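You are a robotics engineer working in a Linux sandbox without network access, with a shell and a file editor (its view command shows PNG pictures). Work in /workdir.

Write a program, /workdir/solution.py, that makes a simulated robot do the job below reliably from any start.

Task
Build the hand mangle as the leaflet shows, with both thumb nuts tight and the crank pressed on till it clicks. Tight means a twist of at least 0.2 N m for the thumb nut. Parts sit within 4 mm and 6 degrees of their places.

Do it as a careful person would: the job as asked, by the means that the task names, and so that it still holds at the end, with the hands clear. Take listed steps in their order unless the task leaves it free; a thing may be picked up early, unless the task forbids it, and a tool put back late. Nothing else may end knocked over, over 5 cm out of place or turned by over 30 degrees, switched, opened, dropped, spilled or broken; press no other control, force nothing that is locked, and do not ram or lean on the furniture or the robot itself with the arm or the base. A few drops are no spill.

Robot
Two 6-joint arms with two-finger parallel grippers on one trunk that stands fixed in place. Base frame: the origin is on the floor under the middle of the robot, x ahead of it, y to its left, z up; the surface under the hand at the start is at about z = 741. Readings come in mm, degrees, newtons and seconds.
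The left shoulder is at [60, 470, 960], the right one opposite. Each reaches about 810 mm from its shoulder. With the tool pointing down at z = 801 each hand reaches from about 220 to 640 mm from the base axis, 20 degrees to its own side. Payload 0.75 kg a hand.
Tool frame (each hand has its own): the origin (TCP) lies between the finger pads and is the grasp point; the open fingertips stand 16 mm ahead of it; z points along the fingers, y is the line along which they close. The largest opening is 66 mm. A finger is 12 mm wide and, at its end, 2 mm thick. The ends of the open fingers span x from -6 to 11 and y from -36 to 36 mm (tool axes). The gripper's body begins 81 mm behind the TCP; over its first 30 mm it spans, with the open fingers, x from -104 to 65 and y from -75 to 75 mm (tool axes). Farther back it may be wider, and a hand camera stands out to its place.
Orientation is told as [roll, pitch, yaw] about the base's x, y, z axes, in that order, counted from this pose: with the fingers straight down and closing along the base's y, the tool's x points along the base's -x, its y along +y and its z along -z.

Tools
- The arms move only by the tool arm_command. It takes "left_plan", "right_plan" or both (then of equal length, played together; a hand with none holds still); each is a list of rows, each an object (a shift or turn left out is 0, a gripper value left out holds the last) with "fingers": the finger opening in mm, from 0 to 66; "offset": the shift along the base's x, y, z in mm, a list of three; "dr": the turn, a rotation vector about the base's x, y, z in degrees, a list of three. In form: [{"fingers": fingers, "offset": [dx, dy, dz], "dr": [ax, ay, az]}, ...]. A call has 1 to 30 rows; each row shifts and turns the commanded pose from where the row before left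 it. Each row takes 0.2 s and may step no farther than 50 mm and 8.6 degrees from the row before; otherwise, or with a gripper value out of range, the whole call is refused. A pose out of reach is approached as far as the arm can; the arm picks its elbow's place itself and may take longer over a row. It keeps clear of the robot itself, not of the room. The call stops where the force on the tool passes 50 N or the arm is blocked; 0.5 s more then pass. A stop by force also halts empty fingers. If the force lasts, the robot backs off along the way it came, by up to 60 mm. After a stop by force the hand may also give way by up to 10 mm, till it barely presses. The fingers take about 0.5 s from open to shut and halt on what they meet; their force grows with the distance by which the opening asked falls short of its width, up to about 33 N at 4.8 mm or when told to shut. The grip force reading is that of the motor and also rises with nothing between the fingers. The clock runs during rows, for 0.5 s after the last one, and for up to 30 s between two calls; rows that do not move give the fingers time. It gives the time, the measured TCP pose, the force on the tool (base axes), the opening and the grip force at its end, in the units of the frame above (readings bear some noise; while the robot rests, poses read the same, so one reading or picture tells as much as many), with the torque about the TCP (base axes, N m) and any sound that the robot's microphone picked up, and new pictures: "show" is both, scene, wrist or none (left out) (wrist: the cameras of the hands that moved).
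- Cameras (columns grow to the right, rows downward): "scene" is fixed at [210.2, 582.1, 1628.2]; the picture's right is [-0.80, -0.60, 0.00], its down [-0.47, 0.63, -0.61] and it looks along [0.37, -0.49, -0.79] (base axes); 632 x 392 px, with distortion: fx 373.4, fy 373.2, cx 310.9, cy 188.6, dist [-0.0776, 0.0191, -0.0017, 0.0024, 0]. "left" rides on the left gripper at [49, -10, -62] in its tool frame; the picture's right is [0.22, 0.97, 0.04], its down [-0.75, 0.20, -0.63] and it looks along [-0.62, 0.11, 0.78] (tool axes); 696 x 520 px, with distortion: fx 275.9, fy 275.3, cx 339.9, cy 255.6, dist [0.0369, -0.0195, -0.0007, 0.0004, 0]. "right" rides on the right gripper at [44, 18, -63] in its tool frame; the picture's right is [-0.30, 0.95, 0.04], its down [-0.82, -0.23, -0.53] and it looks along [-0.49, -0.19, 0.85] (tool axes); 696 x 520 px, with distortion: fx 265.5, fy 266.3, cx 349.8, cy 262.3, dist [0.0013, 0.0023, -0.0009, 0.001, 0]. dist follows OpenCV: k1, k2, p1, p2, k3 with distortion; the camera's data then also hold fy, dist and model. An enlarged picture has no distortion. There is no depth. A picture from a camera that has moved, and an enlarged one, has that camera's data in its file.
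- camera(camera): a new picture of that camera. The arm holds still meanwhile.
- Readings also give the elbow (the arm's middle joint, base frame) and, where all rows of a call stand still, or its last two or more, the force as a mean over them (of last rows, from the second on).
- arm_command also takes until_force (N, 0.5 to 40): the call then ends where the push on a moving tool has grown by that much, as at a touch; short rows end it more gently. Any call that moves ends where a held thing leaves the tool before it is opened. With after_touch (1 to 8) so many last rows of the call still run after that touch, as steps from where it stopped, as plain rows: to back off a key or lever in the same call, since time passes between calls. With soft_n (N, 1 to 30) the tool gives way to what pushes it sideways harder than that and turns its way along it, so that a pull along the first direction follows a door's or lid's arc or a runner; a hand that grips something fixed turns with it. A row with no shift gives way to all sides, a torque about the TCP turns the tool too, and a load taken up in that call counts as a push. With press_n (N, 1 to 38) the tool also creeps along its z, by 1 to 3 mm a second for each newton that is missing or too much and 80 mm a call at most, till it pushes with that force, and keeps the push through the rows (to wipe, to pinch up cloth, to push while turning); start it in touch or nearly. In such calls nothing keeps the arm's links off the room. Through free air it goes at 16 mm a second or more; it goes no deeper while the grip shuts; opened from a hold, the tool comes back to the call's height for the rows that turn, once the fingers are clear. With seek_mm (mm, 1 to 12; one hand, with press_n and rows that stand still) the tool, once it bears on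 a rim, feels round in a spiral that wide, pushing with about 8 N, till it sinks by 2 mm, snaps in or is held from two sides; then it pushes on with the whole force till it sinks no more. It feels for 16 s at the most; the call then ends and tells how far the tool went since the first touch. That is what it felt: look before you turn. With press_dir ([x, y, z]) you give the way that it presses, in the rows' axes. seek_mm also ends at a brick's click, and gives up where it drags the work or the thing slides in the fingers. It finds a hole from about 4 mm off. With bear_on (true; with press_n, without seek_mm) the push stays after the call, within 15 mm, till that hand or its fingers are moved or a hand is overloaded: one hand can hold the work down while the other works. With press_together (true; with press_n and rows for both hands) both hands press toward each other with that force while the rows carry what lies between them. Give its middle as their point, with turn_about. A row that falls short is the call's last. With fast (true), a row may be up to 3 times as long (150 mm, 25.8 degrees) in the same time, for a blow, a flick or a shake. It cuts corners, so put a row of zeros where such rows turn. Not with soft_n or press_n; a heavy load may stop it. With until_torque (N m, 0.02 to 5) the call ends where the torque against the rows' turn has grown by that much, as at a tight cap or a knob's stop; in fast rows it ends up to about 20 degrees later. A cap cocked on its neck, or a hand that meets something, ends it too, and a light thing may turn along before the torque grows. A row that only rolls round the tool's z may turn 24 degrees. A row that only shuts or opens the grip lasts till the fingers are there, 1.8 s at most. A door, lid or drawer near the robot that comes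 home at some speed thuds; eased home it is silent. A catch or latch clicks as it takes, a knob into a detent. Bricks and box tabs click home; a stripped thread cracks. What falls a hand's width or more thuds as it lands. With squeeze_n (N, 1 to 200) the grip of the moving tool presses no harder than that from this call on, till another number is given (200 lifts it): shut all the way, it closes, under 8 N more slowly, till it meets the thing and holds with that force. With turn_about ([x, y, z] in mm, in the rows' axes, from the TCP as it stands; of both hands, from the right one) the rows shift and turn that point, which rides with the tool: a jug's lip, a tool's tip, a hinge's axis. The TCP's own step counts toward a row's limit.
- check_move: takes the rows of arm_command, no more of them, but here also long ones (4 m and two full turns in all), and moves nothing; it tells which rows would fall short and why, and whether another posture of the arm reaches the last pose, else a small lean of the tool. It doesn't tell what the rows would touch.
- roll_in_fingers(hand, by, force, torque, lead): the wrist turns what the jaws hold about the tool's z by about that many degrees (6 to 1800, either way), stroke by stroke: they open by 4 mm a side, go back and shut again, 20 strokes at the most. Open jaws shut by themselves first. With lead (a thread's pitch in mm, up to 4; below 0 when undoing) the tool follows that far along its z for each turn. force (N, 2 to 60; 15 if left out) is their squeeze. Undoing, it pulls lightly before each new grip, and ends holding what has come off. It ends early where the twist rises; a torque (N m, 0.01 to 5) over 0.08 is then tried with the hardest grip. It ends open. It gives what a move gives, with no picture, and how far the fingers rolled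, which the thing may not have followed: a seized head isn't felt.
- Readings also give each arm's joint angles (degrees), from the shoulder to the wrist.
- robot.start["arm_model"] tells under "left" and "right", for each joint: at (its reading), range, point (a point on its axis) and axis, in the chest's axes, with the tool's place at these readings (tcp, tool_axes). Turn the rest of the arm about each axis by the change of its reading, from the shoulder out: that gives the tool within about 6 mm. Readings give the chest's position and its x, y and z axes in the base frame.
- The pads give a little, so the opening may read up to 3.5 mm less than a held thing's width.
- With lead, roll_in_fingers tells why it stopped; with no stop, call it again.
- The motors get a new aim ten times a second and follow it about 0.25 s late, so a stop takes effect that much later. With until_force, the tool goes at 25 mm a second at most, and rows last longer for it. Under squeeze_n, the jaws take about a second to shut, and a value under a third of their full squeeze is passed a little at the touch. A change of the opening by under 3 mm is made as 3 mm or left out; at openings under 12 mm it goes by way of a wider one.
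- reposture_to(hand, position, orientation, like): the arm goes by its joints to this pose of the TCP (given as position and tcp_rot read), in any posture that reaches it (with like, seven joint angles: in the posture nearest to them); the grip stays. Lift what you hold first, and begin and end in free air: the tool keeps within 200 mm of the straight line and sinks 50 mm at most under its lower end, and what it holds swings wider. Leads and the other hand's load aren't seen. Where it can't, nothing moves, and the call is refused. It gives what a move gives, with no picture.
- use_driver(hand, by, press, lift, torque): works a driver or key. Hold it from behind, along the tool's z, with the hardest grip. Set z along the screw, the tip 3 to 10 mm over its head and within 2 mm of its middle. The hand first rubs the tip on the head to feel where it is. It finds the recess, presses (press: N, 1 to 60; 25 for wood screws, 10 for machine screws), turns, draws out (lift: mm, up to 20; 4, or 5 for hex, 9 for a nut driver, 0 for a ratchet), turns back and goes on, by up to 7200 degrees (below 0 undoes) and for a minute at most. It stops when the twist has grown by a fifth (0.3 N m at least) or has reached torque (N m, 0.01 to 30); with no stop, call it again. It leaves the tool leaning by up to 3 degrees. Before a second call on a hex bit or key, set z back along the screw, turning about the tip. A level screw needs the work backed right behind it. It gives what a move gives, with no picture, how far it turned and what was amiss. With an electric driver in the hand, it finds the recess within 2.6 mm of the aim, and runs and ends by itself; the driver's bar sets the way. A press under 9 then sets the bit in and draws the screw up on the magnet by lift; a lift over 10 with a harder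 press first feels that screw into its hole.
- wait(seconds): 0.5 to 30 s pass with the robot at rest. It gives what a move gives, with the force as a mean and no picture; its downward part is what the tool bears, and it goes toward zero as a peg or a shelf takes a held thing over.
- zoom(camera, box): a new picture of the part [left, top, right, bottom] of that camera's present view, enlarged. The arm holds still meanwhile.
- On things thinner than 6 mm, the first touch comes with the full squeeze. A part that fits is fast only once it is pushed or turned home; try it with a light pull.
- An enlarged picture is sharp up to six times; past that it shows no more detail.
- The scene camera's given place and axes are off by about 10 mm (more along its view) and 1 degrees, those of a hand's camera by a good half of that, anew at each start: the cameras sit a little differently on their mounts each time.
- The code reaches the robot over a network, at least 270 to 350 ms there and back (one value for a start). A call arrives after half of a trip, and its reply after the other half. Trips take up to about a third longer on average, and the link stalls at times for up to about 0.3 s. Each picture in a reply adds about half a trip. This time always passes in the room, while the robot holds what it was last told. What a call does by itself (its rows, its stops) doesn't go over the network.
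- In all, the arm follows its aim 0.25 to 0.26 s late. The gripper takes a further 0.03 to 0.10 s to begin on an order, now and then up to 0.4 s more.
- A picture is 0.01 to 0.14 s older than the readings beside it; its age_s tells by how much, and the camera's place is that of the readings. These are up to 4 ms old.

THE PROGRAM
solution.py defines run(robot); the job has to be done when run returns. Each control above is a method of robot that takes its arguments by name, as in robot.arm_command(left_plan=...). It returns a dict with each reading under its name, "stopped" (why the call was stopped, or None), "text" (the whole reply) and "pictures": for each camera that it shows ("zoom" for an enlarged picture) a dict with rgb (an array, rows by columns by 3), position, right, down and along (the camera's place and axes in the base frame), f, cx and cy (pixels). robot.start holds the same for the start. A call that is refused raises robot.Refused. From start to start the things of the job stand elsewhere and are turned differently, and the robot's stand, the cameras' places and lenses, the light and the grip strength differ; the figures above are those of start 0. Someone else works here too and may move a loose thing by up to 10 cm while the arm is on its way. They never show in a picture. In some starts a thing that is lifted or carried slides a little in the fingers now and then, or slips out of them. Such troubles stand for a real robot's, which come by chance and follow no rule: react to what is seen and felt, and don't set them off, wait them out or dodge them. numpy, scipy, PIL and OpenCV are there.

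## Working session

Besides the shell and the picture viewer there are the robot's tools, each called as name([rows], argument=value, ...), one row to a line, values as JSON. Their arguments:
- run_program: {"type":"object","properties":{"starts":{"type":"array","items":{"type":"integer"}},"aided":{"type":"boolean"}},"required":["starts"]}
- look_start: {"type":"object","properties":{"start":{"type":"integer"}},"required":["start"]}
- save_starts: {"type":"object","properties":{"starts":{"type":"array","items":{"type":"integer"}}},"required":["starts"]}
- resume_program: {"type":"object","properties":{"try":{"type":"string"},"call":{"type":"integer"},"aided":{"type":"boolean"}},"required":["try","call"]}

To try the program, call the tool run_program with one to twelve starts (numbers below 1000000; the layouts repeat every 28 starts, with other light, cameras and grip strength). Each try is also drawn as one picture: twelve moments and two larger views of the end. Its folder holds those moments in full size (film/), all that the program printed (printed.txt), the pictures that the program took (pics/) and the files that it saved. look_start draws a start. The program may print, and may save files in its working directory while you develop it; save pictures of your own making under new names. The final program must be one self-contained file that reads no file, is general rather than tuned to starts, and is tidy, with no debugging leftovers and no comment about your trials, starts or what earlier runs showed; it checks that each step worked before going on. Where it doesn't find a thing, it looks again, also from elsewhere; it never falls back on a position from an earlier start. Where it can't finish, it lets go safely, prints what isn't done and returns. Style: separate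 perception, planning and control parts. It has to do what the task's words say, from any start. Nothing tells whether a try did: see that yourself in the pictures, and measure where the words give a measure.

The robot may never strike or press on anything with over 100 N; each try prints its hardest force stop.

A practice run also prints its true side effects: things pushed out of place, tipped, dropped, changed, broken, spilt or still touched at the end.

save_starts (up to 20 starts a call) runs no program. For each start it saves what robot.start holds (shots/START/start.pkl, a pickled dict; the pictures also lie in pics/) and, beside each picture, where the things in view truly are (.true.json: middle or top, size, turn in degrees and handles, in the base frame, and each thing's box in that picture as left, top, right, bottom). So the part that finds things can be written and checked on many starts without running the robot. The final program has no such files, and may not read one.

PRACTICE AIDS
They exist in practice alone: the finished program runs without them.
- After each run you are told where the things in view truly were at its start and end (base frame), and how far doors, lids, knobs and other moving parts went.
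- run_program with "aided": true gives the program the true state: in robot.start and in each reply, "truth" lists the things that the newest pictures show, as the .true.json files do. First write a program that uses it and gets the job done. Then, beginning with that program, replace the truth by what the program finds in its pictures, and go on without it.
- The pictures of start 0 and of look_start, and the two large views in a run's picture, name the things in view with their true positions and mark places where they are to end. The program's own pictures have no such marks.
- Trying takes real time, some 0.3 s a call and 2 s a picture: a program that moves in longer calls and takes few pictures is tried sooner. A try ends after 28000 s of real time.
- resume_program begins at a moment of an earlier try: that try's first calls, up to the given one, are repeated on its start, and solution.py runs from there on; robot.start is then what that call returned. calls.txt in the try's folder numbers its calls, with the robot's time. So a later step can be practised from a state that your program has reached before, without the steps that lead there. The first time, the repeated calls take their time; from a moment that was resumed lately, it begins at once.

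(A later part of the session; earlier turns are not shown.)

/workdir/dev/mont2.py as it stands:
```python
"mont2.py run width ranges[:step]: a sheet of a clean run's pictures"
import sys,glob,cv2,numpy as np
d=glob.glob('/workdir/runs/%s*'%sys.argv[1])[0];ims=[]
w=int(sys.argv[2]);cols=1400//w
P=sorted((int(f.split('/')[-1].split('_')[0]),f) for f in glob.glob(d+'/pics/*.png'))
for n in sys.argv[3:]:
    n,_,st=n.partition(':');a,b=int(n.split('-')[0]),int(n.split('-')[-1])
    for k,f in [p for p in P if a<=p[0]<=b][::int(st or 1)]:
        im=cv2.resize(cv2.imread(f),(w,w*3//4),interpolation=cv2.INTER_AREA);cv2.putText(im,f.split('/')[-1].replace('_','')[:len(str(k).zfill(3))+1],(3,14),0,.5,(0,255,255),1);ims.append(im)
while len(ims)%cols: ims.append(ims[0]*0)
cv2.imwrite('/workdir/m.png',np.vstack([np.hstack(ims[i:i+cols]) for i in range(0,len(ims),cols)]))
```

View /workdir/m1.png

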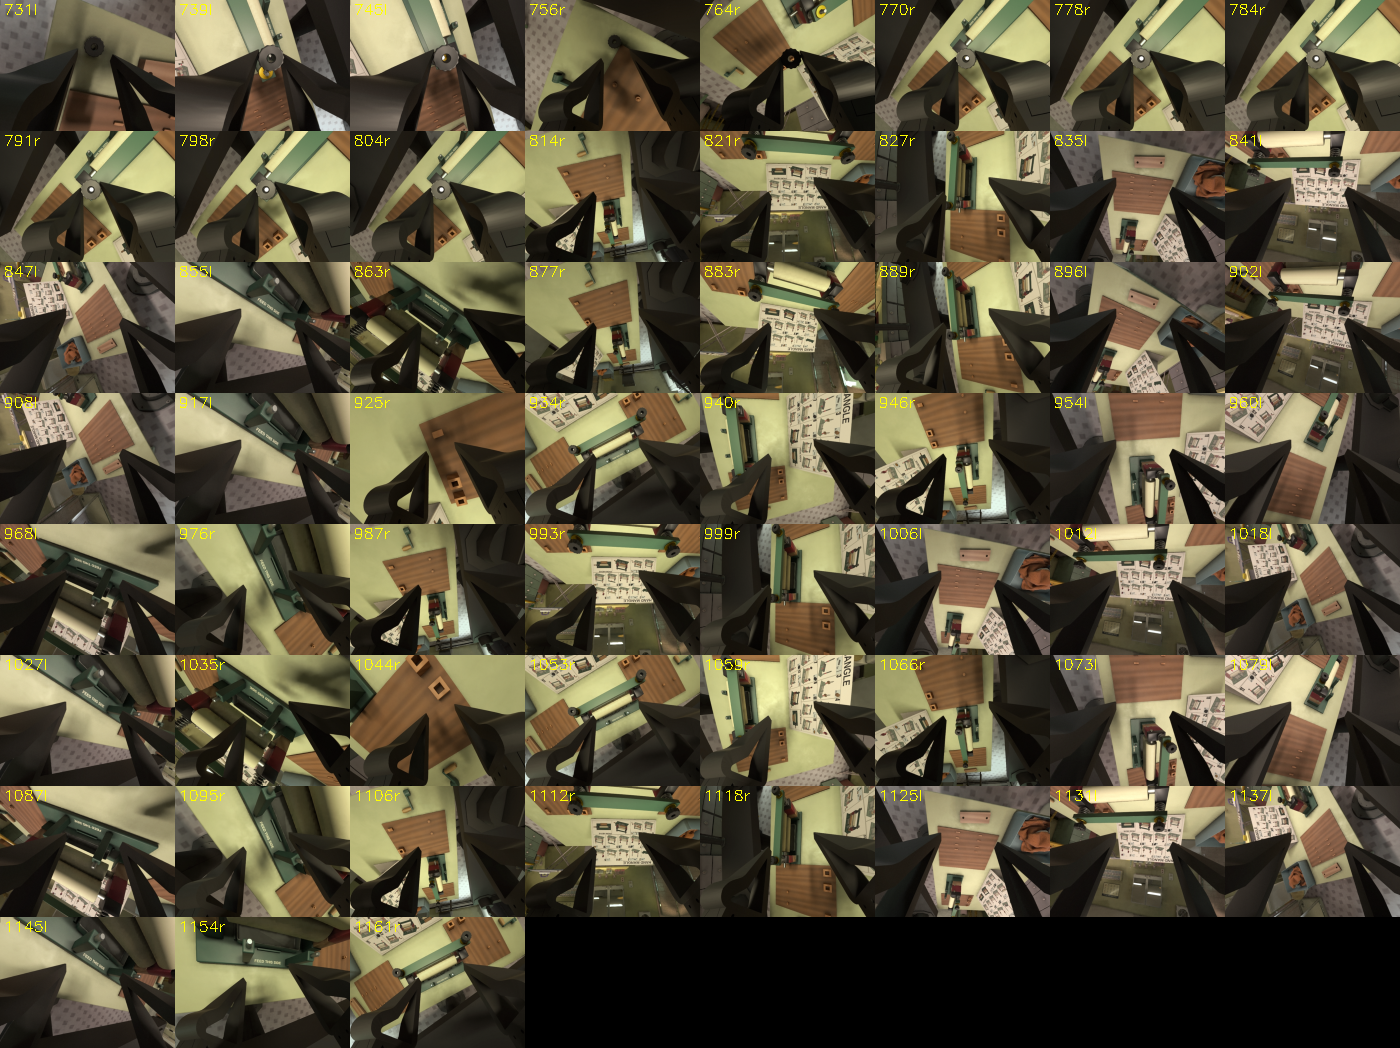

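```bash
cd /workdir; python - <<'E'
import cv2,glob,numpy as np
d='/workdir/runs/065_start136/pics/'
P=sorted((int(f.split('/')[-1].split('_')[0]),f) for f in glob.glob(d+'*.png'))
ims=[]
for k,f in P:
    if 770<=k<=812:
        im=cv2.imread(f)[140:340,265:465].copy();cv2.putText(im,str(k),(3,14),0,.5,(0,255,255),1);ims.append(im)
while len(ims)%7: ims.append(ims[0]*0)
A=np.vstack([np.hstack(ims[i:i+7]) for i in range(0,len(ims),7)])
B=np.hstack([cv2.resize(cv2.imread(d+n)[:200],(700,200)) for n in ('821_right.png','993_right.png')])
cv2.imwrite('m1.png',np.vstack([A,B]))
E
sed -n 60,376p src/h1_skills*
```

```text
    A post in a holder is first turned square to that, and is given up before it takes the board along.
    A part that has been tried before may come more slowly.
    """
    thing, start, board = arm.hand.held, arm.hand.tool.pose, arm.scene.the(RIGHT_BOARD)
    foot, patience, trim, rise = thing.pose[:3, 3], min(1 + len(thing.failed_grips), 3), np.zeros(2), 0.0
    in_holder = thing.kind is POST and any(solid.distance(foot + 10 * Z) < 0 for solid in board.solids)
    if in_holder:
        start = turn(Z, wrap(yaw_of(board.pose) - yaw_of(thing.pose), np.pi / 2), foot) @ start
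        arm.push(start)
    for _ in range(int(height / 5) * patience):
        aim = min(rise + 12, height + 4)
        arm.push(shift(*trim, aim) @ start)
        *aside, rise = thing.pose[:3, 3] - foot
        trim = np.clip(trim - 0.7 * np.array(aside), -7, 7)
        if rise > height - 7:
            return True
        if in_holder and rise < 20 and aim - rise > 3.5 + 2.5 * patience:
            break
    arm.push(start)
    return False


def pick(arm, thing, carry):
    """Takes a part up; a roller that lies too far out for the shoulder is first drawn nearer."""
    if not reach_for(arm, thing, carry):
        return
    grip(arm, thing, carry)
    arm.scene.grasp(arm.hand, thing, carry.grip, carry.pinch)
    overload = arm.hand.linkage.burden(arm.reading, thing.kind.mass) - 0.92
    if overload > 0.015:
        axle, tool = thing.pose[:3, :3] @ thing.kind.axle * (1, 1, 0), arm.hand.tool.pose
        inward = axle * np.sign(axle @ (arm.hand.linkage.shoulder - tool[:3, 3]))
        arm.push(shift(z=6) @ tool, shift(*6 * Z + 600 * overload * inward) @ tool)
    arm.servo.carry(thing.kind.mass)
    if thing.lift < 20:
        arm.glide(shift(z=thing.lift + HEADROOM) @ arm.hand.tool.pose, pace=9)
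    elif not draw_up(arm, thing.lift + HEADROOM):
        arm.scene.release(arm.hand, carry.source.pose)
        raise Trouble(f'the {thing.kind.name} sticks')
    arm.look(thing)
    thing.lift = 15


def hand_over(giver, taker, thing, give, take):
    """Passes a held part from hand to hand in the air."""
    giver.travel(give.goal @ inverse(thing.local))
    giver.look(thing)
    take = replace(take, grip=inverse(give.goal) @ take.source.pose @ take.grip, source=replace(take.source, pose=give.goal))
    if reach_for(taker, thing, take, 2.5):
        grip(taker, thing, take)
        giver.hand.held = None
        taker.scene.grasp(taker.hand, thing, take.grip, take.pinch)
        taker.servo.carry(thing.kind.mass)
        let_go(giver, give.stop.opening(give.pinch))
        taker.look(thing)


class Track:
    """The line along which a held part goes to its goal, as the newest estimate has it."""

    def __init__(self, scene, thing, carry):
        self.scene, self.thing, self.seat = scene, thing, carry.stop.seat
        self.anchor = scene.the(BASE) if self.seat else scene.top
        self.goal = inverse(self.anchor.pose) @ carry.goal
        self.length = norm(carry.stop.way)
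        self.spare = (self.seat.spare if self.seat else 3.2) + carry.pinch.blur
        self.up = unit(carry.stop.way @ self.anchor.pose[:3, :3])
        entry = thing.kind.shape.placed(shift(*carry.stop.way) @ carry.goal)
        self.mates, self.guides = np.zeros((0, 3)), []
        for other in scene.things:
            if self.seat and other.kind is (self.seat.guide or BASE) and not other.loose:
                near = np.min([solid.distance(other.skin) for solid in entry], 0) < 12
                self.mates = np.r_[self.mates, other.skin[near]]
                if other.seat and near.any():
                    self.guides.append((other, other.kind.shape.skin[near].mean(0)))
        self.grip, self.least_margin = inverse(thing.local), min(self.margin(), 0) - 2

    def part(self, height):
        """The part's pose at a height over its goal; at the entry it follows the guides, which stand a little loose."""
        offsets = [apply(guide.local, point) - apply(guide.kind.alike(guide.seat.place, guide.local), point) for guide, point in self.guides]
        offset = np.mean(offsets or [np.zeros(3)], 0) * np.clip(height / self.length, 0, 1)
        return self.anchor.pose @ shift(*offset + (height - offset @ self.up) * self.up) @ self.goal

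    def tool(self, height):
        return self.part(height) @ inverse(self.thing.local)

    @property
    def onward(self):
        return -self.anchor.pose[:3, :3] @ self.up

    def height(self):
        return (apply(inverse(self.anchor.pose), self.thing.middle) - apply(self.goal, self.thing.kind.shape.middle)) @ self.up

    def margin(self):
        """How far the hand keeps from things along the line, and the arm from its limits."""
        hand, tools = self.thing.holder, np.array([self.tool(height) for height in np.linspace(0, self.length + HEADROOM, 4)])
        gaps = Room(self.scene, self.thing).clearance(hand, tools, hand.gripper.balls(hand.opening))
        return min(np.min(gaps), 10 * Linkage.slack(hand.posture(tools)).min() - 2)

    def watch(self, arm, *others):
        """Looks at the part, and makes sure that it can still be brought home as it sits in the fingers."""
        arm.look(self.thing, *others)
        slip = self.thing.local @ self.grip
        if max(norm(slip[:3, 3]), norm(rotation_vector(slip)) / DEG) > 12 and not self.arrived() and self.margin() < self.least_margin:
            raise Trouble(f'the {self.thing.kind.name} has moved in the fingers')

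    def arrived(self, grace=0.0):
        if not self.seat:
            return self.height() < self.spare + grace
        gaps = apply(self.part(0) - self.thing.pose, self.thing.kind.shape.vertices) @ self.onward
        if self.thing.kind in ROLLERS:
            return gaps.max() < 3.8
        return self.thing.fast or (max(self.height(), gaps.max() - 1.5) < self.spare + grace and norm(self.offset()) < 6)

    def rest(self):
        """The pose in which the part comes to rest when it is let go at the end of the line."""
        if not self.seat:
            return self.part(0)
        place, kind = self.anchor.pose @ self.seat.place, self.thing.kind
        if kind is CRANK:
            return pose(place[:3, 3], self.part(0)[:3, :3])
        return self.thing.pose if kind is NUT else kind.alike(place, self.thing.pose)

    def offset(self):
        """The shift that would bring the part's middle onto the line."""
        return apply(self.part(self.height()), self.thing.kind.shape.middle) - self.thing.middle

    def miss(self):
        """How far the part is beside the line, at its farthest point."""
        return norm(apply(self.thing.pose - self.part(self.height()), self.thing.kind.shape.vertices), axis=1).max()


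def bring_over(arm, track):
    """Brings a held part over its entry, with a look at the base and one at the entry on the way."""
    scene, thing, height = arm.scene, track.thing, track.length + HEADROOM
    site = [scene.the(BASE)] if track.seat else []
    if track.seat:
        scene.sway()
        arm.travel(track.tool(height), short_by=120)
        track.watch(arm, *site)
        if thing.kind not in ROLLERS:
            arm.travel(plan_vantage(scene, arm.shot, track.tool(height), track.mates))
            track.watch(arm, *site)
    arm.travel(track.tool(height))
    track.watch(arm, *site)


def line_up(arm, track, height):
    """Brings a held part onto its line at some height."""
    for _ in range(3):
        arm.run_up(track.tool(height), track.onward)
        track.watch(arm)
        if track.miss() < 0.9 + track.thing.kind.shape.radius / 100:
            break


def descend(arm, track):
    """Lowers a held part in short steps till it is held up."""
    top = track.height()
    while True:
        before = track.height()
        aim = max(before - min(11 + 0.4 * (top - before), 20), -PRESS)
        arm.push(track.tool(aim))
        if aim == -PRESS or before - track.height() < 0.55 * (before - aim):
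            return


def set_down(arm, track):
    """Lowers a held part till it touches the table, or the fingers do if they stand out."""
    hand = arm.hand
    dip = max(-Room(arm.scene).clearance(hand, track.tool(0)[None], hand.gripper.balls(hand.opening))[1][0], 0)
    track.spare += dip
    arm.push(track.tool(dip - 3))


def rub(arm, track):
    """Slides a part that is held up round wider and wider circles, pressing lightly; returns whether it sinks.

    A level push makes the soft arm drift aside, which is made up for.
    """
    kind, height, (u, v) = track.thing.kind, track.height(), across(track.onward)
    centre = 0.5 * track.offset() * (kind is CRANK)
    circle = [np.cos(angle) * u + np.sin(angle) * v for angle in np.linspace(0, 2 * np.pi, 13)] + [0 * u]
    for radius in (2.5, 4.5, 6.5, 8.5)[:4 if kind in (BAR, CRANK) else 2]:
        arm.push(*(shift(*centre + radius * point) @ track.tool(height - PRESS) for point in circle), pace=9)
        track.watch(arm)
        if track.arrived() or track.height() < height - 2:
            return True
    return False


def lower(arm, track):
    """Lowers a held part into its seat; where it is held up, rubs it about, or else lifts it and lines it up anew."""
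    height = track.length
    for _ in range(3):
        line_up(arm, track, height + 4)
        for _ in range(4):
            descend(arm, track)
            track.watch(arm)
            if track.arrived():
                return
            if not rub(arm, track):
                break
        height = min(track.height() + 3, track.length)


def bed_in(arm, track):
    """Lays a roller on its bearings and lets it sink into their grooves; if a collar rides up, slides it toward the low end."""
    descend(arm, track)
    arm.servo.carry(0)
    for overshoot in (0, 8, 12, 15, 10, 16):
        axle = track.thing.pose[:3, 0]
        slope = axle @ track.onward
        way = axle * np.sign(slope) if abs(slope) > 0.45 * DEG else unit(track.offset())
        arm.push(shift(*overshoot * way) @ track.tool(-PRESS), pace=3)
        arm.relax()
        arm.fingers(arm.hand.pinch.width + 5 + overshoot / 4)
        rise = (arm.hand.tool.pose - track.part(2) @ track.grip)[2, 3]
        if rise > 3:
            arm.push(shift(z=-rise) @ arm.aim)
        arm.fingers(0)
        arm.scene.unsettle(track.thing, 0.5)
        arm.look(track.thing)
        if track.arrived():
            break


@contextmanager
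def held_down(arm):
    """Has a hand bear on the base meanwhile, down and against the push on the crank, so that it doesn't slide."""
    base, hold = arm.scene.the(BASE), plan_brace(arm.scene, arm.hand)
    arm.fingers(0)
    arm.travel(base.pose @ hold @ shift(z=-STANDOFF))
    arm.look(base)
    tool = base.pose @ hold
    try:
        arm.push(tool @ shift(z=-20), tool)
        arm.press(tool, apply(tool, (PAD_MIDDLE, 0, FINGERTIP)), unit(0.3 * base.pose[:3, 0] - Z), BRACE)
        arm.scene.unsettle(base, 0.2)
        yield
    finally:
        arm.relax()
        let_go(arm, 13)
        arm.scene.unsettle(base, 0.3)
        arm.look(base)


def press_on(arm, track):
    """Slips the crank onto its axle and pushes till it clicks; then draws the roller back to the middle of its end play."""
    crank, arm.clicked = track.thing, False
    with held_down(arm.other):
        arm.look(crank, arm.scene.the(BASE))
        lower(arm, track)
        if track.arrived(2):
            arm.press(track.tool(-PRESS), crank.pose[:3, 3], track.onward, SNAP)
        arm.relax()
        if not arm.clicked:
            raise Trouble("the crank doesn't click on")
        crank.fast, pushed = True, track.height()
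        for lead in range(3, 24, 2):
            if track.height() < pushed + 2.5:
                arm.push(track.tool(pushed + lead))
        arm.relax()


def leave(arm, track, opening):
    """Lets go of a held part at the end of its line, and draws back out of the way in which a crank may swing."""
    arm.scene.release(arm.hand, track.rest(), track.seat)
    arm.relax()
    let_go(arm, *((opening + 6, 110) if track.thing.fast else (opening,)))


def check_seat(arm, thing, doubtful):
    """Looks at a part that has been put in its seat, from elsewhere too if in doubt; one that doesn't sit right counts as loose."""
    seen = not arm.scene.observe(arm.snap(), thing)
    for view in plan_views(arm.scene, arm.hand, thing, 170, 2 * (doubtful or not seen or thing.misfit > 1)):
        arm.travel(view)
        arm.scene.unsettle(thing, 0.3)
        seen |= not arm.scene.observe(arm.snap(), thing)
    thing.missed = not seen
    if thing.missed:
        raise Lost(f"the {thing.kind.name} doesn't show in its place")
    if thing.misfit > 1.3:
        thing.seat = None
        raise Trouble(f"the {thing.kind.name} doesn't sit in its place")


def put(arm, thing, carry):
    """Brings a held part to its seat or to a place on the table; if it doesn't go in, it is drawn out again."""
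    track = Track(arm.scene, thing, carry)
    bring_over(arm, track)
    try:
        ({LONG_ROLLER: bed_in, SHORT_ROLLER: bed_in, CRANK: press_on}.get(thing.kind, lower) if track.seat else set_down)(arm, track)
        if not track.arrived(0.8):
            raise (Trouble if track.seat else Lost)(f"the {thing.kind.name} doesn't go into its place")
    except Trouble:
        if not arm.hand.emptied and not thing.fast:
            way = track.offset() - (track.length + HEADROOM - track.height()) * track.onward
            arm.push(shift(*way) @ arm.hand.tool.pose, pace=10)
            raise
    leave(arm, track, carry.stop.opening(carry.pinch))
    if track.seat and not thing.fast:
        check_seat(arm, thing, carry.pinch.blur > 0)
    else:
        arm.look(thing)


def lay_aside(arm):
    """Puts the held part down on the table by feel alone."""
    carry = plan_aside(arm.scene, arm.hand.held)
    track = Track(arm.scene, arm.hand.held, carry)
    arm.travel(track.tool(track.length + HEADROOM))
    set_down(arm, track)
    leave(arm, track, carry.stop.opening(carry.pinch))
```

```bash
cd /workdir; grep -n "    def " src/e3_scene*; sed -n '/    def drop/,/^    def [a-z_]*(.*XXXX/p' src/e3_scene* | head -30; sed -n '/    def recheck/,$p' src/e3_scene* | head -130; cat src/h2_fasten* | head -75
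```

```text
7:    def __init__(self, start):
14:    def level(self):
17:    def the(self, kind):
20:    def other(self, hand):
23:    def part_in(self, seat):
26:    def lying(self):
29:    def missing(self):
32:    def add(self, kind, T, doubt):
36:    def solids(self, *without):
39:    def bodies(self, *without):
43:    def unsettle(self, thing, share):
47:    def sway(self):
61:    def ground(self, thing):
72:    def grasp(self, hand, thing, grip, pinch):
80:    def square(self, hand):
89:    def release(self, hand, T, seat=None):
97:    def drop(self, hand):
103:    def refit(self, shot, thing, least=20, jumpy=False):
128:    def reconsider(self, shots, thing):
144:    def observe(self, shot, *wanted):
174:    def stays(self, shots, thing):
183:    def recheck(self, shots):
195:    def find_anew(self, shots, gone):
207:    def explore(self, shots):
218:    def settle(self, shots):
232:    def calibrate(self, shots):
254:    def _tint(shots, points, screens=()):
262:    def _off_colour(self, shots, kind, T, screens):
270:    def _in_the_way(solids, shots, centre, radius):
282:    def _merits(shots, kind, fits, screens):
291:    def _try_out(self, shots, kind, T, others, least, aslant):
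310:    def search(self, field, kind, effort):
338:    def _standing_out(self, solids, effort):
342:    def take_stock(self, shots, efforts):
360:    def find_table(self, shots):
    def drop(self, hand):
        """Notes that the held thing has fallen out of a hand: back to where it was taken, or to somewhere on the table below."""
        thing = hand.held
        thing.missed = norm((thing.pose - thing.origin)[:2, 3]) > 12
        self.release(hand, shift(*thing.middle[:2], self.level) @ thing.kind.rest(thing.kind.downs[0]) if thing.missed else thing.origin)

    def refit(self, shot, thing, least=20, jumpy=False):
        """Corrects the estimate if a picture shows a thing, and returns the fit, or None if it is out of view.

        A jumpy thing is also looked for within its leeway.
        """
        kind, pivot, camera = thing.kind, thing.middle, shot.hand.camera
        giver = thing.holder.solids if thing.holder is self.other(shot.hand) else []
        with shot.moment():
            screens = self._in_the_way(self.bodies(thing) + giver, [shot], pivot, kind.shape.radius)
            basis = 1.3 * self.estimate.freedom(thing, camera, pivot)
            fit = fit_pose([shot], kind.shape, thing.pose, pivot, basis, screens)
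            if fit.count < least:
                return None
            if jumpy and fit.match < 0.8 and (kind is not BASE or fit.count > 95):
                wide = np.c_[basis, thing.leeway()]
                other = fit_pose([shot], kind.shape, thing.pose, pivot, np.linalg.cholesky(wide @ wide.T), screens, 4)
                enough = 0.7 * fit.count if kind.shown_by(fit) else min(0.7 * fit.count, 60)
                if other.count > enough and other.match > max(fit.match + 0.08, kind.least_match + 0.04):
                    self.unsettle(thing, 1)
                    fit = other
            if kind.shown_by(fit):
                shot.fits[thing] = fit.placed(inverse(shot.camera))
                self.estimate.absorb(thing, camera, fit, self.FLOOR)
        return fit
    def recheck(self, shots):
        """Finds the base and the loose things again; returns the parts that were not in their places."""
        base = self.the(BASE)
        if not self.stays(shots, base):
            field = EdgeField(shots, self.LOW, self.HIGH, self.level, 4)
            base.local = inverse(self.top.pose) @ field.scan(BASE.shape, np.eye(4), 2 * np.pi)[0][1]
            self.unsettle(base, 1)
            if not self.stays(shots, base):
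                raise Lost("the base isn't to be seen")
        gone = [thing for thing in self.lying() if thing.missed or not self.stays(shots, thing)]
        return self.find_anew(shots, gone) + [thing for thing in self.things if thing.seat and thing.missed]

    def find_anew(self, shots, gone):
        """Searches the table for these things, and returns them as they are found; one that shows nowhere is kept where it was."""
        self.things = [thing for thing in self.things if thing not in gone]
        known = len(self.things)
        self.take_stock(shots, (0, 0, 2, 3))
        for thing in gone:
            if thing.kind in self.missing():
                self.things.append(thing)
        for thing in self.lying():
            self.ground(thing)
        return self.things[known:]

    def explore(self, shots):
        """Finds everything for the first time."""
        self.things = []
        self.calibrate(shots)
        self.take_stock(shots, (0, 0, 1))
        if set(self.missing()) & set(BOARDS):
            self.things = []
            raise Lost("a board isn't to be seen")
        self.settle(shots)
        self.find_table(shots)

    def settle(self, shots):
        """Works the estimate out anew from the fits in pictures of a scene that stood still."""
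        for _ in range(2):
            self.estimate.restart()
            for shot in shots:
                with shot.moment():
                    for thing, fit in shot.fits.items():
                        self.estimate.absorb(thing, shot.hand.camera, fit.placed(shot.camera), self.FLOOR)
                        shot.renew()
            for thing in self.lying():
                self.ground(thing)
        for shot in shots:
            shot.renew()

    def calibrate(self, shots):
        """Finds the base, and from its many views how far the arms' readings are off."""
        shape = BASE.shape
        ahead = upright(*(self.LOW + self.HIGH) / 2, self.level, np.pi / 2)
        for first in sorted(shots, key=lambda shot: -shot.sight(shape, ahead)):
            T = EdgeField([first], self.LOW, self.HIGH, self.level, 5).scan(shape, np.eye(4), 2 * np.pi)[0][1]
            fit = fit_pose([first], shape, T, T[:3, 3], freedom(T[:3, 3], 12, 3))
            if fit.match > 0.62:
                break
        else:
            raise Trouble("the base isn't to be seen")
        base = self.add(BASE, upright(*fit.pose[:2, 3], self.level, yaw_of(fit.pose)), errors((40, 40, 0), (0, 0, 8)))
        for shot in sorted(shots, key=lambda shot: (shot is not first, -shot.sight(shape, base.pose))):
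            self.refit(shot, base, 60)
        self.settle(shots)
        for hand in self.hands.values():
            own = [shot for shot in shots if shot.hand is hand and shot.fits]
            if len(own) < 4:
                raise Trouble(f'the {hand.name} camera shows the base too seldom')
            hand.paint = self._tint(own, apply(base.pose, shape.core))

    @staticmethod
    def _tint(shots, points, screens=()):
        tints = []
        for shot in shots:
            seen = shot.shows(points, screens)
            if seen.mean() > 0.4:
                tints.append(np.log(np.median(shot.sample(shot.rgb, shot.pixels(points[seen])), 0) + 8) - shot.hand.paint)
        return np.median(tints, 0) if tints else np.full(3, np.nan)

    def _off_colour(self, shots, kind, T, screens):
        """What to take off a fit's match for a colour that isn't the kind's."""
        red, green, blue = self._tint(shots, apply(T, kind.shape.core), screens)
        if kind.colour is None or np.isnan(green):
            return 0.0
        return 0.02 * max(0.0, norm((np.r_[green, red - green, blue - green] - kind.colour) / (0.3, 0.12, 0.16)) ** 2 - 4)

    @staticmethod
    def _in_the_way(solids, shots, centre, radius):
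        """The solids that may hide something of a ball from these pictures."""
        centres = np.reshape([solid.ball[0] for solid in solids], (-1, 3))
        radii = np.array([solid.ball[1] for solid in solids])
        near = np.zeros(len(solids), bool)
        for shot in shots:
            line = centre - shot.eye
            share = np.clip((centres - shot.eye) @ line / (line @ line), 0, 1)
            near |= norm(shot.eye + share[:, None] * line - centres, axis=1) < radii + radius
        return list(itertools.compress(solids, near))

    @staticmethod
    def _merits(shots, kind, fits, screens):
        """The matches of rival fits; among the best ones, the kind's mark adds or takes off."""
        merits = np.array([fit.match for fit in fits])
        for number in np.flatnonzero(merits > merits.max() - 0.15) if kind.mark else ():
            T, pivot = fits[number].pose, fits[number].pivot
            mark = refine_pose(shots, kind.mark, T, T, pivot, freedom(pivot, 0.2, 20 / kind.shape.radius), screens + kind.shape.placed(T), (3,))
            merits[number] += (mark.match - 0.3) * mark.count / (mark.count + 10)
        return merits

    def _try_out(self, shots, kind, T, others, least, aslant):
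        """The fit of a kind of thing near a pose, turned round as it fits best, and its merit; aslant, colour and height are less sure."""
        shape, pivot = kind.shape, apply(T, kind.shape.middle)
        shots = sorted(shots, key=lambda shot: -shot.sight(shape, T))[:5]
        screens = self._in_the_way(others, shots, pivot, shape.radius)
        off_colour = (0.3 if aslant else 1) * self._off_colour(shots, kind, T, screens)
        taken = any(solid.distance(apply(T, shape.core)).min() < -2 or norm(solid.ball[0] - pivot) < 8 for solid in screens)
        if taken or off_colour > 0.85 - least:
            return None, 0.0
        basis = freedom(pivot, (4, 4, 0), (0, 0, 2)) if kind in FLAT else freedom(pivot, (2, 2, 3 if aslant else 1.2), min(6, 200 / shape.radius))
        fits = [fit_pose(shots, shape, T, pivot, basis, screens, 1)]
        if fits[0].count < 30 or fits[0].match - off_colour < least - 0.12:
            return None, 0.0
        fits += [fit_pose(shots, shape, fits[0].pose @ likeness, pivot, basis / 2, screens, 0) for likeness in kind.likenesses]
        merits = self._merits(shots, kind, fits, screens) - off_colour - [0.2 * ((fit.pose @ inverse(T))[2, 2] < 0.5) for fit in fits]
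        best = fits[merits.argmax()]
        unmarked = kind is LONG_ROLLER and merits.max() < best.match - off_colour + 0.08
        return (None, 0.0) if unmarked or best.match - off_colour < least else (best, merits.max())

    def search(self, field, kind, effort):
        """The best fit of a kind of thing where no known thing is, or None.

# =============================================================================
# Control: fastening
# =============================================================================

TIGHT = 0.3


def bears_twist(arm, nut):
    """Turns the held nut on by small steps, and tells whether it then stands against the wanted twist."""
    for _ in range(4):
        if arm.hand.opening < 20:
            break
        arm.send(arm.servo.rows(arm.about_tool([turn(-arm.aim[2, :3], 3 * DEG, apply(inverse(arm.aim), nut.middle))])), until_torque=2 * TIGHT)
        if arm.hand.opening > 20 and arm.reply[arm.hand.name + '_torque'][2] >= TIGHT:
            return True
    return False


def turn_once(arm, nut, stroke):
    """Gives a nut one stroke; returns True if it has got tight, and else goes back for the next."""
    scene, hand = arm.scene, arm.hand
    scene.sway()
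    scene.estimate.loosen({nut: 1}, nut.middle, freedom(nut.middle, (0, 0, 2)))
    arm.look(nut, scene.the(BASE))
    start = shift(*nut.middle) @ stroke[0]
    if norm((hand.tool.pose - start)[:3, 3]) > 3:
        arm.glide(shift(z=18) @ start)
        arm.glide(start, pace=7)
    postures = arm.about_tool(inverse(stroke[0]) @ shift(z=-0.7) @ stroke)
    arm.fingers(0)
    if abs(hand.opening - NUT.pinches[0].width) < 3 and arm.send(arm.servo.rows(postures[1:]), until_torque=TIGHT) and bears_twist(arm, nut):
        return True
    arm.fingers(45)
    arm.follow(postures[norm(postures - arm.reading, axis=1).argmin()::-1])
    return False


def screw_down(arm, nut, stroke):
    """Turns a nut stroke by stroke till it is tight."""
    arm.fingers(WIDEST)
    arm.scene.sway()
    arm.travel(shift(*nut.middle) @ stroke[0], short_by=50)
    arm.look(nut)
    arm.travel(shift(*nut.middle) @ stroke[0])
    try:
        tight = any(turn_once(arm, nut, stroke) for _ in range(500 // len(stroke)))
    finally:
        let_go(arm, 45, 45)
    arm.look(nut)
    if not tight:
        raise Trouble("a thumb nut doesn't get tight")
    nut.fast = True


def swing(arm, crank, carry, angle):
    """Turns the fitted crank about its axle by this angle."""
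    start = swing_of(crank)
    if not reach_for(arm, crank, carry):
        return
    grip(arm, crank, carry)
    hold = inverse(crank.pose) @ arm.hand.tool.pose
    arm.push(*(crank.pose @ turn(X, step) @ hold for step in np.linspace(0, angle + wrap(start - swing_of(crank)), 12)))
    arm.relax()
    before, after = (apply(T, (PAD_MIDDLE, 0, FINGERTIP - carry.pinch.depth))[1:] for T in (hold, inverse(crank.pose) @ arm.hand.tool.pose))
    crank.local = crank.local @ turn(X, np.arctan2(*before) - np.arctan2(*after))
    arm.scene.unsettle(crank, 0.5)
    let_go(arm, carry.stop.opening(carry.pinch))
    arm.look(crank)
```

View /workdir/m1.png

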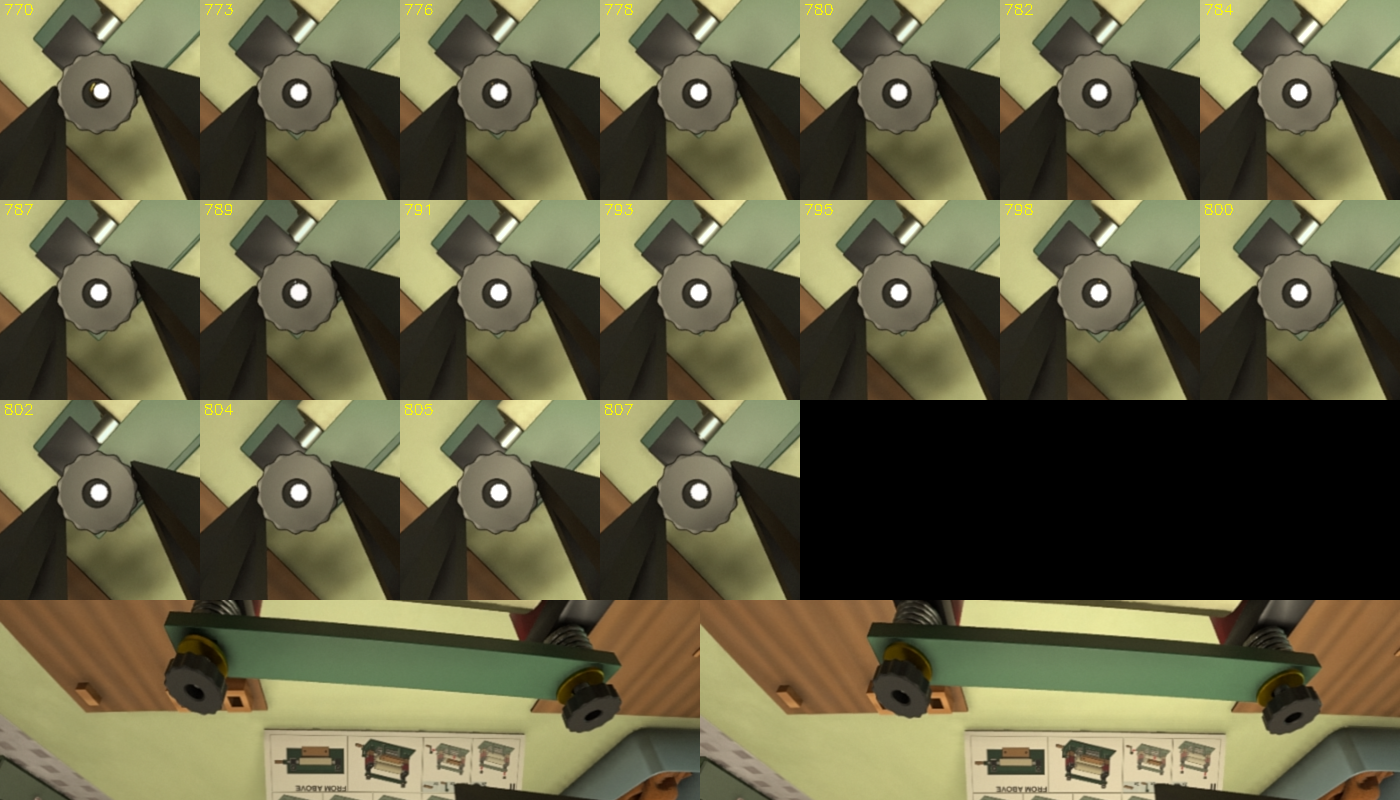

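```bash
cd /workdir; grep -n "class Seat" -A16 src/b2*; grep -n "def leaflet_steps" -A32 src/b2*; grep -n "def nut_shape" -A12 src/b2*;  grep -n "def post_shape" -A10 src/b2*; grep -n "^NUT" -A3 src/b2*; grep -n "def misfit" -A12 src/*.py | cut -d- -f3-; sed -n '40,101p;128,182p' src/e3_scene*; grep -n "def table_shape" -A8 src/b2*; grep -h -i "nut" runs/06[012]*/log.txt | grep -i "height\|arriv\|watch" | head -30
```

```text
284:class Seat:
285-    """Where a part goes on the base, and the shift that would take it just clear of there.
286-
287-    guide is the kind of part that it meets first. entries are the poses, against its place, in which it can be let go,
288-    and spare is how far short of them will do.
289-    """
290-    kind: Kind
291-    place: np.ndarray
292-    way: np.ndarray
293-    guide: Kind = None
294-    entries: tuple = (np.eye(4),)
295-    spare: float = 2.0
296-
297-
298-def leaflet_steps():
299-    """The seats of each step, in the leaflet's order."""
300-    def pair(kind, z, *entry):
298:def leaflet_steps():
299-    """The seats of each step, in the leaflet's order."""
300-    def pair(kind, z, *entry):
301-        return [Seat(kind, shift(x, POST_Y, z), (POST_TOP + 1 - z) * Z, POST, *entry) for x in (-POST_X, POST_X)]
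302-
303-    def roller(kind, z, bearing):
304-        return [Seat(kind, shift(0, AXLE_Y, z), 9 * Z, bearing)]
305-
306-    pan = Seat(PAN, shift(0, AXLE_Y, 12), 5 * Z, spare=1.3)
307-    posts = [Seat(POST, shift(x, POST_Y, 12), 32 * Z, spare=3) for x in (-POST_X, POST_X)]
308-    bar = Seat(BAR, shift(0, POST_Y, 172.5), (POST_TOP - 171) * Z, POST)
309-    crank = Seat(CRANK, shift(149.5, AXLE_Y, 77.3), 13 * X, LONG_ROLLER, [turn(X, angle * DEG) for angle in range(-150, 181, 30)], 5)
310-    shelf = Seat(SHELF, shift(0, -50, 84), 13 * Z, None, [shift(z=4) @ turn(X, 12 * DEG)])
311-    return [[pan], posts, pair(BEECH, 44.5), roller(LONG_ROLLER, 77.3, BEECH), pair(RED, 77.5), roller(SHORT_ROLLER, 121.3, RED),
312-            pair(BLACK, 121.5), pair(SPRING, 144.5, [shift(z=2)], 6), [bar], pair(WASHER, 186.5, [shift(z=3)], 6),
313-            pair(NUT, 190.5, [shift(z=7)], 3.5), [crank], [shelf]]
99:def nut_shape():
100-    shape = Shape().rod((0, 0, 6.7), (0, 0, 17), 13.9, ends=(1, 0)).rod((0, 0, 0), (0, 0, 18), 9, ends=(0.7, 0))
101-    return shape.circle((0, 0, 18), Z, 13.2).circle((0, 0, 18), Z, 4.8, 1.5).circle((0, 0, 0), Z, 4.8, 1.5)
102-
103-
104-def crank_shape():
105-    """The origin is in the mouth of the socket, x runs along the hub, and the arm hangs down."""
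106-    shape = Shape().rod((0, 0, 0), (21.7, 0, 0), 12).box((14.7, -6.6, -65), (21.2, 6.6, -10), top=0)
107-    shape.rod((21.2, 0, -57.5), (50, 0, -57.5), 7, 9.7, ends=(1, 0))
108-    return shape.rod((50, 0, -57.5), (66.2, 0, -57.5), 9.7, 7.2, ends=(0, 1))
109-
110-
111-def left_board_shape():
43:def post_shape():
44-    shape = Shape().box((-7, -7, 2.5), (7, 7, 172)).rectangle((0, 0, 0), 5.2, 5.2, 0.5).rectangle((0, 0, 175), 5.65, 5.65)
45-    shape.block((-5.2, -5.2, 0), (5.2, 5.2, 175)).rod((0, 0, 175), (0, 0, 192), 4, ends=(0, 0))
46-    return shape.rod((0, 0, 192), (0, 0, 195), 4, 3, ends=(0, 2))
47-
48-
49-def bearing_shape(height, grooves):
50-    """The origin is under the square hole; grooves names the faces that have one by their heights."""
51-    shape, groove, radius = Shape(), AXLE_Y - POST_Y, GROOVE
52-    shape.block((-15, -46, 0), (15, groove - radius, height)).block((-15, groove + radius, 0), (15, 18, height))
53-    shape.block((-15, -46, radius * (0 in grooves)), (15, 18, height - radius * (height in grooves)))
273:NUT = Kind('thumb nut', nut_shape(), (-0.5, 0.27, 0.09), 0.02, (-Z, Z, X), repeats(Z, 24),
274-           [Pinch((0, 0, 12), X, 27, 5)], [turn(X, np.pi, 9 * Z)], Shape().circle((0, 0, 0), Z, 9), least_match=0.43)
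275-SHELF = Kind('feed shelf', shelf_shape(), (0.3, 0.41, -0.23), 0.06, (-Z, Y), repeats(Z, 2, X, 7.5),
276-             [Pinch((x, 0, 8), Y, 48, 2, abs(x) / 40) for x in (-50, -25, 0, 25, 50)])
src/e2_hand.py:145:    def misfit(self):
        """How far it sits from its seat's place, as a share of what is allowed.

        A nut may still stand high, but no corner of the pan may ride on the base's ribs.
        What is threaded on a post can only seem to be a little aside or low.
        """
        place = self.kind.alike(self.seat.place, self.local)
        twist = twist_between(place, self.local, place[:3, 3])
        axle = place[:3, :3] @ self.kind.axle
        if self.kind is NUT:
            twist[2] -= np.clip(twist[2], 0, 8)
        if self.seat.guide is POST:
            twist[:3] *= (0.5, 0.5, 1 if twist[2] > 0 else 0.35)
        """The solids that stand out from the table and the boards."""
        return [solid for thing in self.things if thing not in without for solid in thing.solids[thing.kind in FLOORS:]]

    def unsettle(self, thing, share):
        """Allows for a thing having moved by a share of its leeway."""
        self.estimate.loosen({thing: share}, thing.middle, thing.leeway())

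    def sway(self):
        """Allows for the base having been nudged, and for the posts having swayed about their places with the parts on them."""
        base = self.the(BASE)
        self.unsettle(base, 0.05)
        stack = {thing: apply(thing.local, thing.kind.shape.vertices) for thing in self.things if thing.seat}
        for side in (-1, 1):
            shares = {thing: (0.5 + side * points[:, 0].mean() / (2 * POST_X)) * points[:, 2].max() / POST_TOP for thing, points in stack.items()}
            self.estimate.loosen(shares, base.middle, freedom(base.middle, (1.5, 1.5, 0)))
        for thing in stack:
            self.unsettle(thing, 0.1)
            if thing.kind not in (NUT, CRANK):
                place = base.pose @ thing.kind.alike(thing.seat.place, thing.local)
                self.estimate.absorb(thing, base, Fit(place, thing.middle, np.diag(errors(6, 6) ** -2)), errors())

    def ground(self, thing):
        """Takes in that a loose thing rests on the table or on a board, where it lies nearly so and isn't on a peg."""
        kind, middle, points = thing.kind, thing.middle, apply(thing.pose, thing.kind.shape.vertices)
        shadow = points * (1, 1, 0) + (self.level + 1) * Z
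        on_board = np.any([self.the(board).solids[0].distance(shadow) < 0 for board in BOARDS], 0).mean()
        rise = self.level + BOARD * on_board + apply(kind.rest(kind.downs[0]), kind.shape.middle)[2] - middle[2]
        if 0 < on_board < 1 or thing.tilt > 10 * DEG or abs(rise) > 9 or kind is CRANK or (kind is WASHER and on_board):
            rise = max(self.level + BOARD * (on_board == 1) - points[:, 2].min() - 0.5, 0)
        if rise:
            self.estimate.absorb(thing, self.top, Fit(shift(z=rise) @ thing.pose, middle, np.diag(errors(2 * Z))), errors())

    def grasp(self, hand, thing, grip, pinch):
        """From now on the thing moves with the hand."""
        thing.origin = thing.origin if thing.holder else thing.pose
        self.estimate.hand_over(thing, hand.tool)
        hand.held, hand.grip, hand.pinch, hand.wedged, thing.holder, thing.seat = thing, grip, pinch, True, hand, None
        self.unsettle(thing, 0.3)
        self.square(hand)

    def square(self, hand):
        """Once the fingers have closed to its width, they have squared and centred the held thing."""
        thing = hand.held
        if hand.wedged and hand.opening < hand.pinch.width + 2:
            skew, touch = hand.skew, apply(thing.local @ hand.grip, (PAD_MIDDLE, 0, FINGERTIP - hand.pinch.depth))
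            thing.local = shift(y=-touch[1]) @ turn(unit(np.cross((thing.local @ hand.grip)[:3, 1], Y)), skew, touch) @ thing.local
            self.unsettle(thing, min(skew / (8 * DEG), 1.3))
            hand.wedged = False

    def release(self, hand, T, seat=None):
        """From now on the held thing rests near this pose, on the table or in a seat."""
        thing = hand.held
        self.estimate.hand_over(thing, self.the(BASE) if seat else self.top)
        hand.held, thing.holder, thing.seat = None, None, seat
        thing.local, thing.lift = inverse(thing.parent.pose) @ T, max(thing.lift, seat.way[2] if seat else 0)
        self.unsettle(thing, 0.4)

    def drop(self, hand):
        """Notes that the held thing has fallen out of a hand: back to where it was taken, or to somewhere on the table below."""
        thing = hand.held
        thing.missed = norm((thing.pose - thing.origin)[:2, 3]) > 12
        self.release(hand, shift(*thing.middle[:2], self.level) @ thing.kind.rest(thing.kind.downs[0]) if thing.missed else thing.origin)
    def reconsider(self, shots, thing):
        """Tries the other poses that a thing may have; returns True if one of them is taken for being clearly better."""
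        shape, poses = thing.kind.shape, [thing.pose, *thing.guises()]
        if len(poses) == 1:
            return False
        screens = self._in_the_way(self.bodies(thing), shots, thing.middle, 2 * shape.radius)
        pivots = [apply(T, shape.middle) for T in poses]
        fits = [fit_pose(shots, shape, T, pivot, freedom(pivot, 4, 4), screens) for T, pivot in zip(poses, pivots)]
        merits = self._merits(shots, thing.kind, fits, screens) * [fit.count / (fit.count + 20) for fit in fits]
        best = fits[merits.argmax()]
        if merits.max() < merits[0] + 0.1 or best.match < max(fits[0].match, thing.kind.least_match + 0.1):
            return False
        thing.local = inverse(thing.parent.pose) @ best.pose
        self.estimate.fade(thing, 0, errors(2, 3))
        return True

    def observe(self, shot, *wanted):
        """Takes in a picture from the work; returns those of the wanted things that are missed.

        The base is judged together with the parts on it.
        """
        hand, base = shot.hand, self.the(BASE)
        if hand.held:
            self.square(hand)
            self.unsettle(hand.held, 0.8 if hand.wedged else 0.1)
        near = [thing for thing in self.things if thing.kind not in FLAT and norm(thing.skin - hand.tool.pose[:3, 3], axis=1).min() < 110]
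        evidence = 0.0
        for thing in dict.fromkeys([base, *wanted, *near]):
            if thing in wanted and thing in self.lying():
                self.reconsider([shot], thing)
            fit = self.refit(shot, thing, 60 if thing is base else 20, thing in wanted)
            if fit and thing in wanted and not thing.kind.shown_by(fit) and self.reconsider([shot], thing):
                fit = self.refit(shot, thing)
            if not fit:
                continue
            if thing in wanted and thing is not base:
                thing.missed = not thing.kind.shown_by(fit)
                if thing in self.lying() and not thing.missed:
                    self.ground(thing)
            elif thing.loose:
                thing.missed |= fit.count > 150 and fit.match < 0.25
            else:
                evidence += fit.count * (fit.match - thing.kind.least_match)
        base.missed = evidence < -20
        return [thing for thing in wanted if thing.missed]

    def stays(self, shots, thing):
        """Whether most of the best pictures show a thing in its place."""
        self.unsettle(thing, 0.2)
        views = sorted(shots, key=lambda shot: -shot.sight(thing.kind.shape, thing.pose))[:4]
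        if thing.seat:
            self.reconsider(views, thing)
        fits = [self.refit(shot, thing) for shot in views]
        return sum(1 if thing.kind.shown_by(fit) else -1 for fit in fits if fit) >= 0

129:def table_shape():
130-    """The origin is in the middle of the front edge; the second body is the corner that the washing tub takes up."""
131-    shape = Shape().path([(-598, 500, 0), (-598, 0, 0), (598, 0, 0), (598, 500, 0)])
132-    return shape.block((-598, 0, -100), (598, 700, 0)).block((-650, 385, 0), (-300, 700, 140))
133-
134-
135-@dataclass
136-class Pinch:
137-    """A way to hold a part: the fingers close along the axis, their tips some depth beyond the point and maybe aside of it.
TROUBLE 879 Trouble('the thumb nut has moved in the fingers') put>lower>line_up>watch
TROUBLE 882 Lost("the right camera doesn't show the thumb nut in its place") put>bring_over>watch>look
```

```bash
cd /workdir; ls -d runs/06[012]*; ls runs/062_*/ck_* | head -20; grep -h "nut" runs/062_*/log.txt | head -24 | cut -c1-220; cat dev/py.sh; python dev/mont2.py 065_start151 350 654-690:2; cp m.png m1.png
```

```text
runs/060_start100
runs/060_start101
runs/060_start104
runs/060_start105
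runs/060_start106
runs/060_start107
runs/060_start109
runs/060_start111
runs/060_start91
runs/060_start95
runs/060_start98
runs/060_start99
runs/061_start104
runs/062_start112
runs/062_start113
runs/062_start114
runs/062_start115
runs/062_start116
runs/062_start117
runs/062_start118
runs/062_start120
runs/062_start121
runs/062_start122
runs/062_start124
runs/062_start125
runs/062_start112/ck_0000.pkl
runs/062_start112/ck_0036.pkl
runs/062_start112/ck_0052.pkl
runs/062_start112/ck_0091.pkl
runs/062_start112/ck_0117.pkl
runs/062_start112/ck_0147.pkl
runs/062_start112/ck_0184.pkl
runs/062_start112/ck_0200.pkl
runs/062_start112/ck_0237.pkl
runs/062_start112/ck_0269.pkl
runs/062_start112/ck_0301.pkl
runs/062_start112/ck_0339.pkl
runs/062_start112/ck_0374.pkl
runs/062_start112/ck_0404.pkl
runs/062_start112/ck_0440.pkl
runs/062_start112/ck_0479.pkl
runs/062_start112/ck_0496.pkl
runs/062_start112/ck_0525.pkl
runs/062_start112/ck_0554.pkl
runs/062_start112/ck_0585.pkl
  #345 red 79>78/341  | black 79/170 | nut 63/159 d0.8,0.8 | spring 66/162
  #349 red* 84/302 d1.0,0.9  | black 81/218 | nut 60/163
  #444 black 75>78/243 d0.4,1.1  | nut 51/65 d0.8,0.1 | spring 64/163
  #446 black 73>76/327 d1.0,0.9  | washer 67/25 | nut 59/41 | spring 53/224
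  #528 spring 67>71/136 d1.6,0.3  | nut 65/128
  #530 spring 53>63/188 d0.7,2.5  | nut 64/175
  #534 spring* 64/196 d0.8,1.3  | nut 62/167 d0.9,0.2
  #591 washer 70>73/113 d1.7,0.1  | washer 75/110 d1.2,1.1 | nut 64/117
  #595 washer* 74>75/93 d1.2,0.8  | washer 68/107 | nut 70/105
  #613 washer 71>72/102  | nut 82/27
  #615 washer 76/124  | nut 74/38
CK 637 nut
PICK nut right pinch (0, 0, 12) skew [0. 0.] lean 13/14 from [ 430.  -362.3  746.4] to [314.  -56.  740.8] table t1113
  #641 nut 73>74/93 d1.3,0.2 
  #643 nut 66>69/124 
  #647 nut* 65/133 d2.1,3.2 
PUT nut right pinch (0, 0, 12) skew [0. 0.] lean 14/11 from [ 434.  -361.4  780.9] to [314.  -56.  740.8] table t1136
  #649 base 61/355 | nut* 59/133 
  #654 base 58/411 | nut 70>71/106 d3.8,0.8 
CK 654 nut
PICK nut left pinch (0, 0, 12) skew [0. 0.] lean 15/14 from [316.1 -52.8 740.8] to [484.6 123.3 938.2] seat t1152
  #658 base 88/265 | nut 76>78/116 d0.8,1.7 
  #660 base 99/153 d1.1,0.0 | nut 71>72/163 
  #664 base 88/305 | nut* 69/154 d1.8,3.0 
#!/bin/bash
cd /workdir/dev; PYTHONPATH=.:$PYTHONPATH exec python "$@"
```

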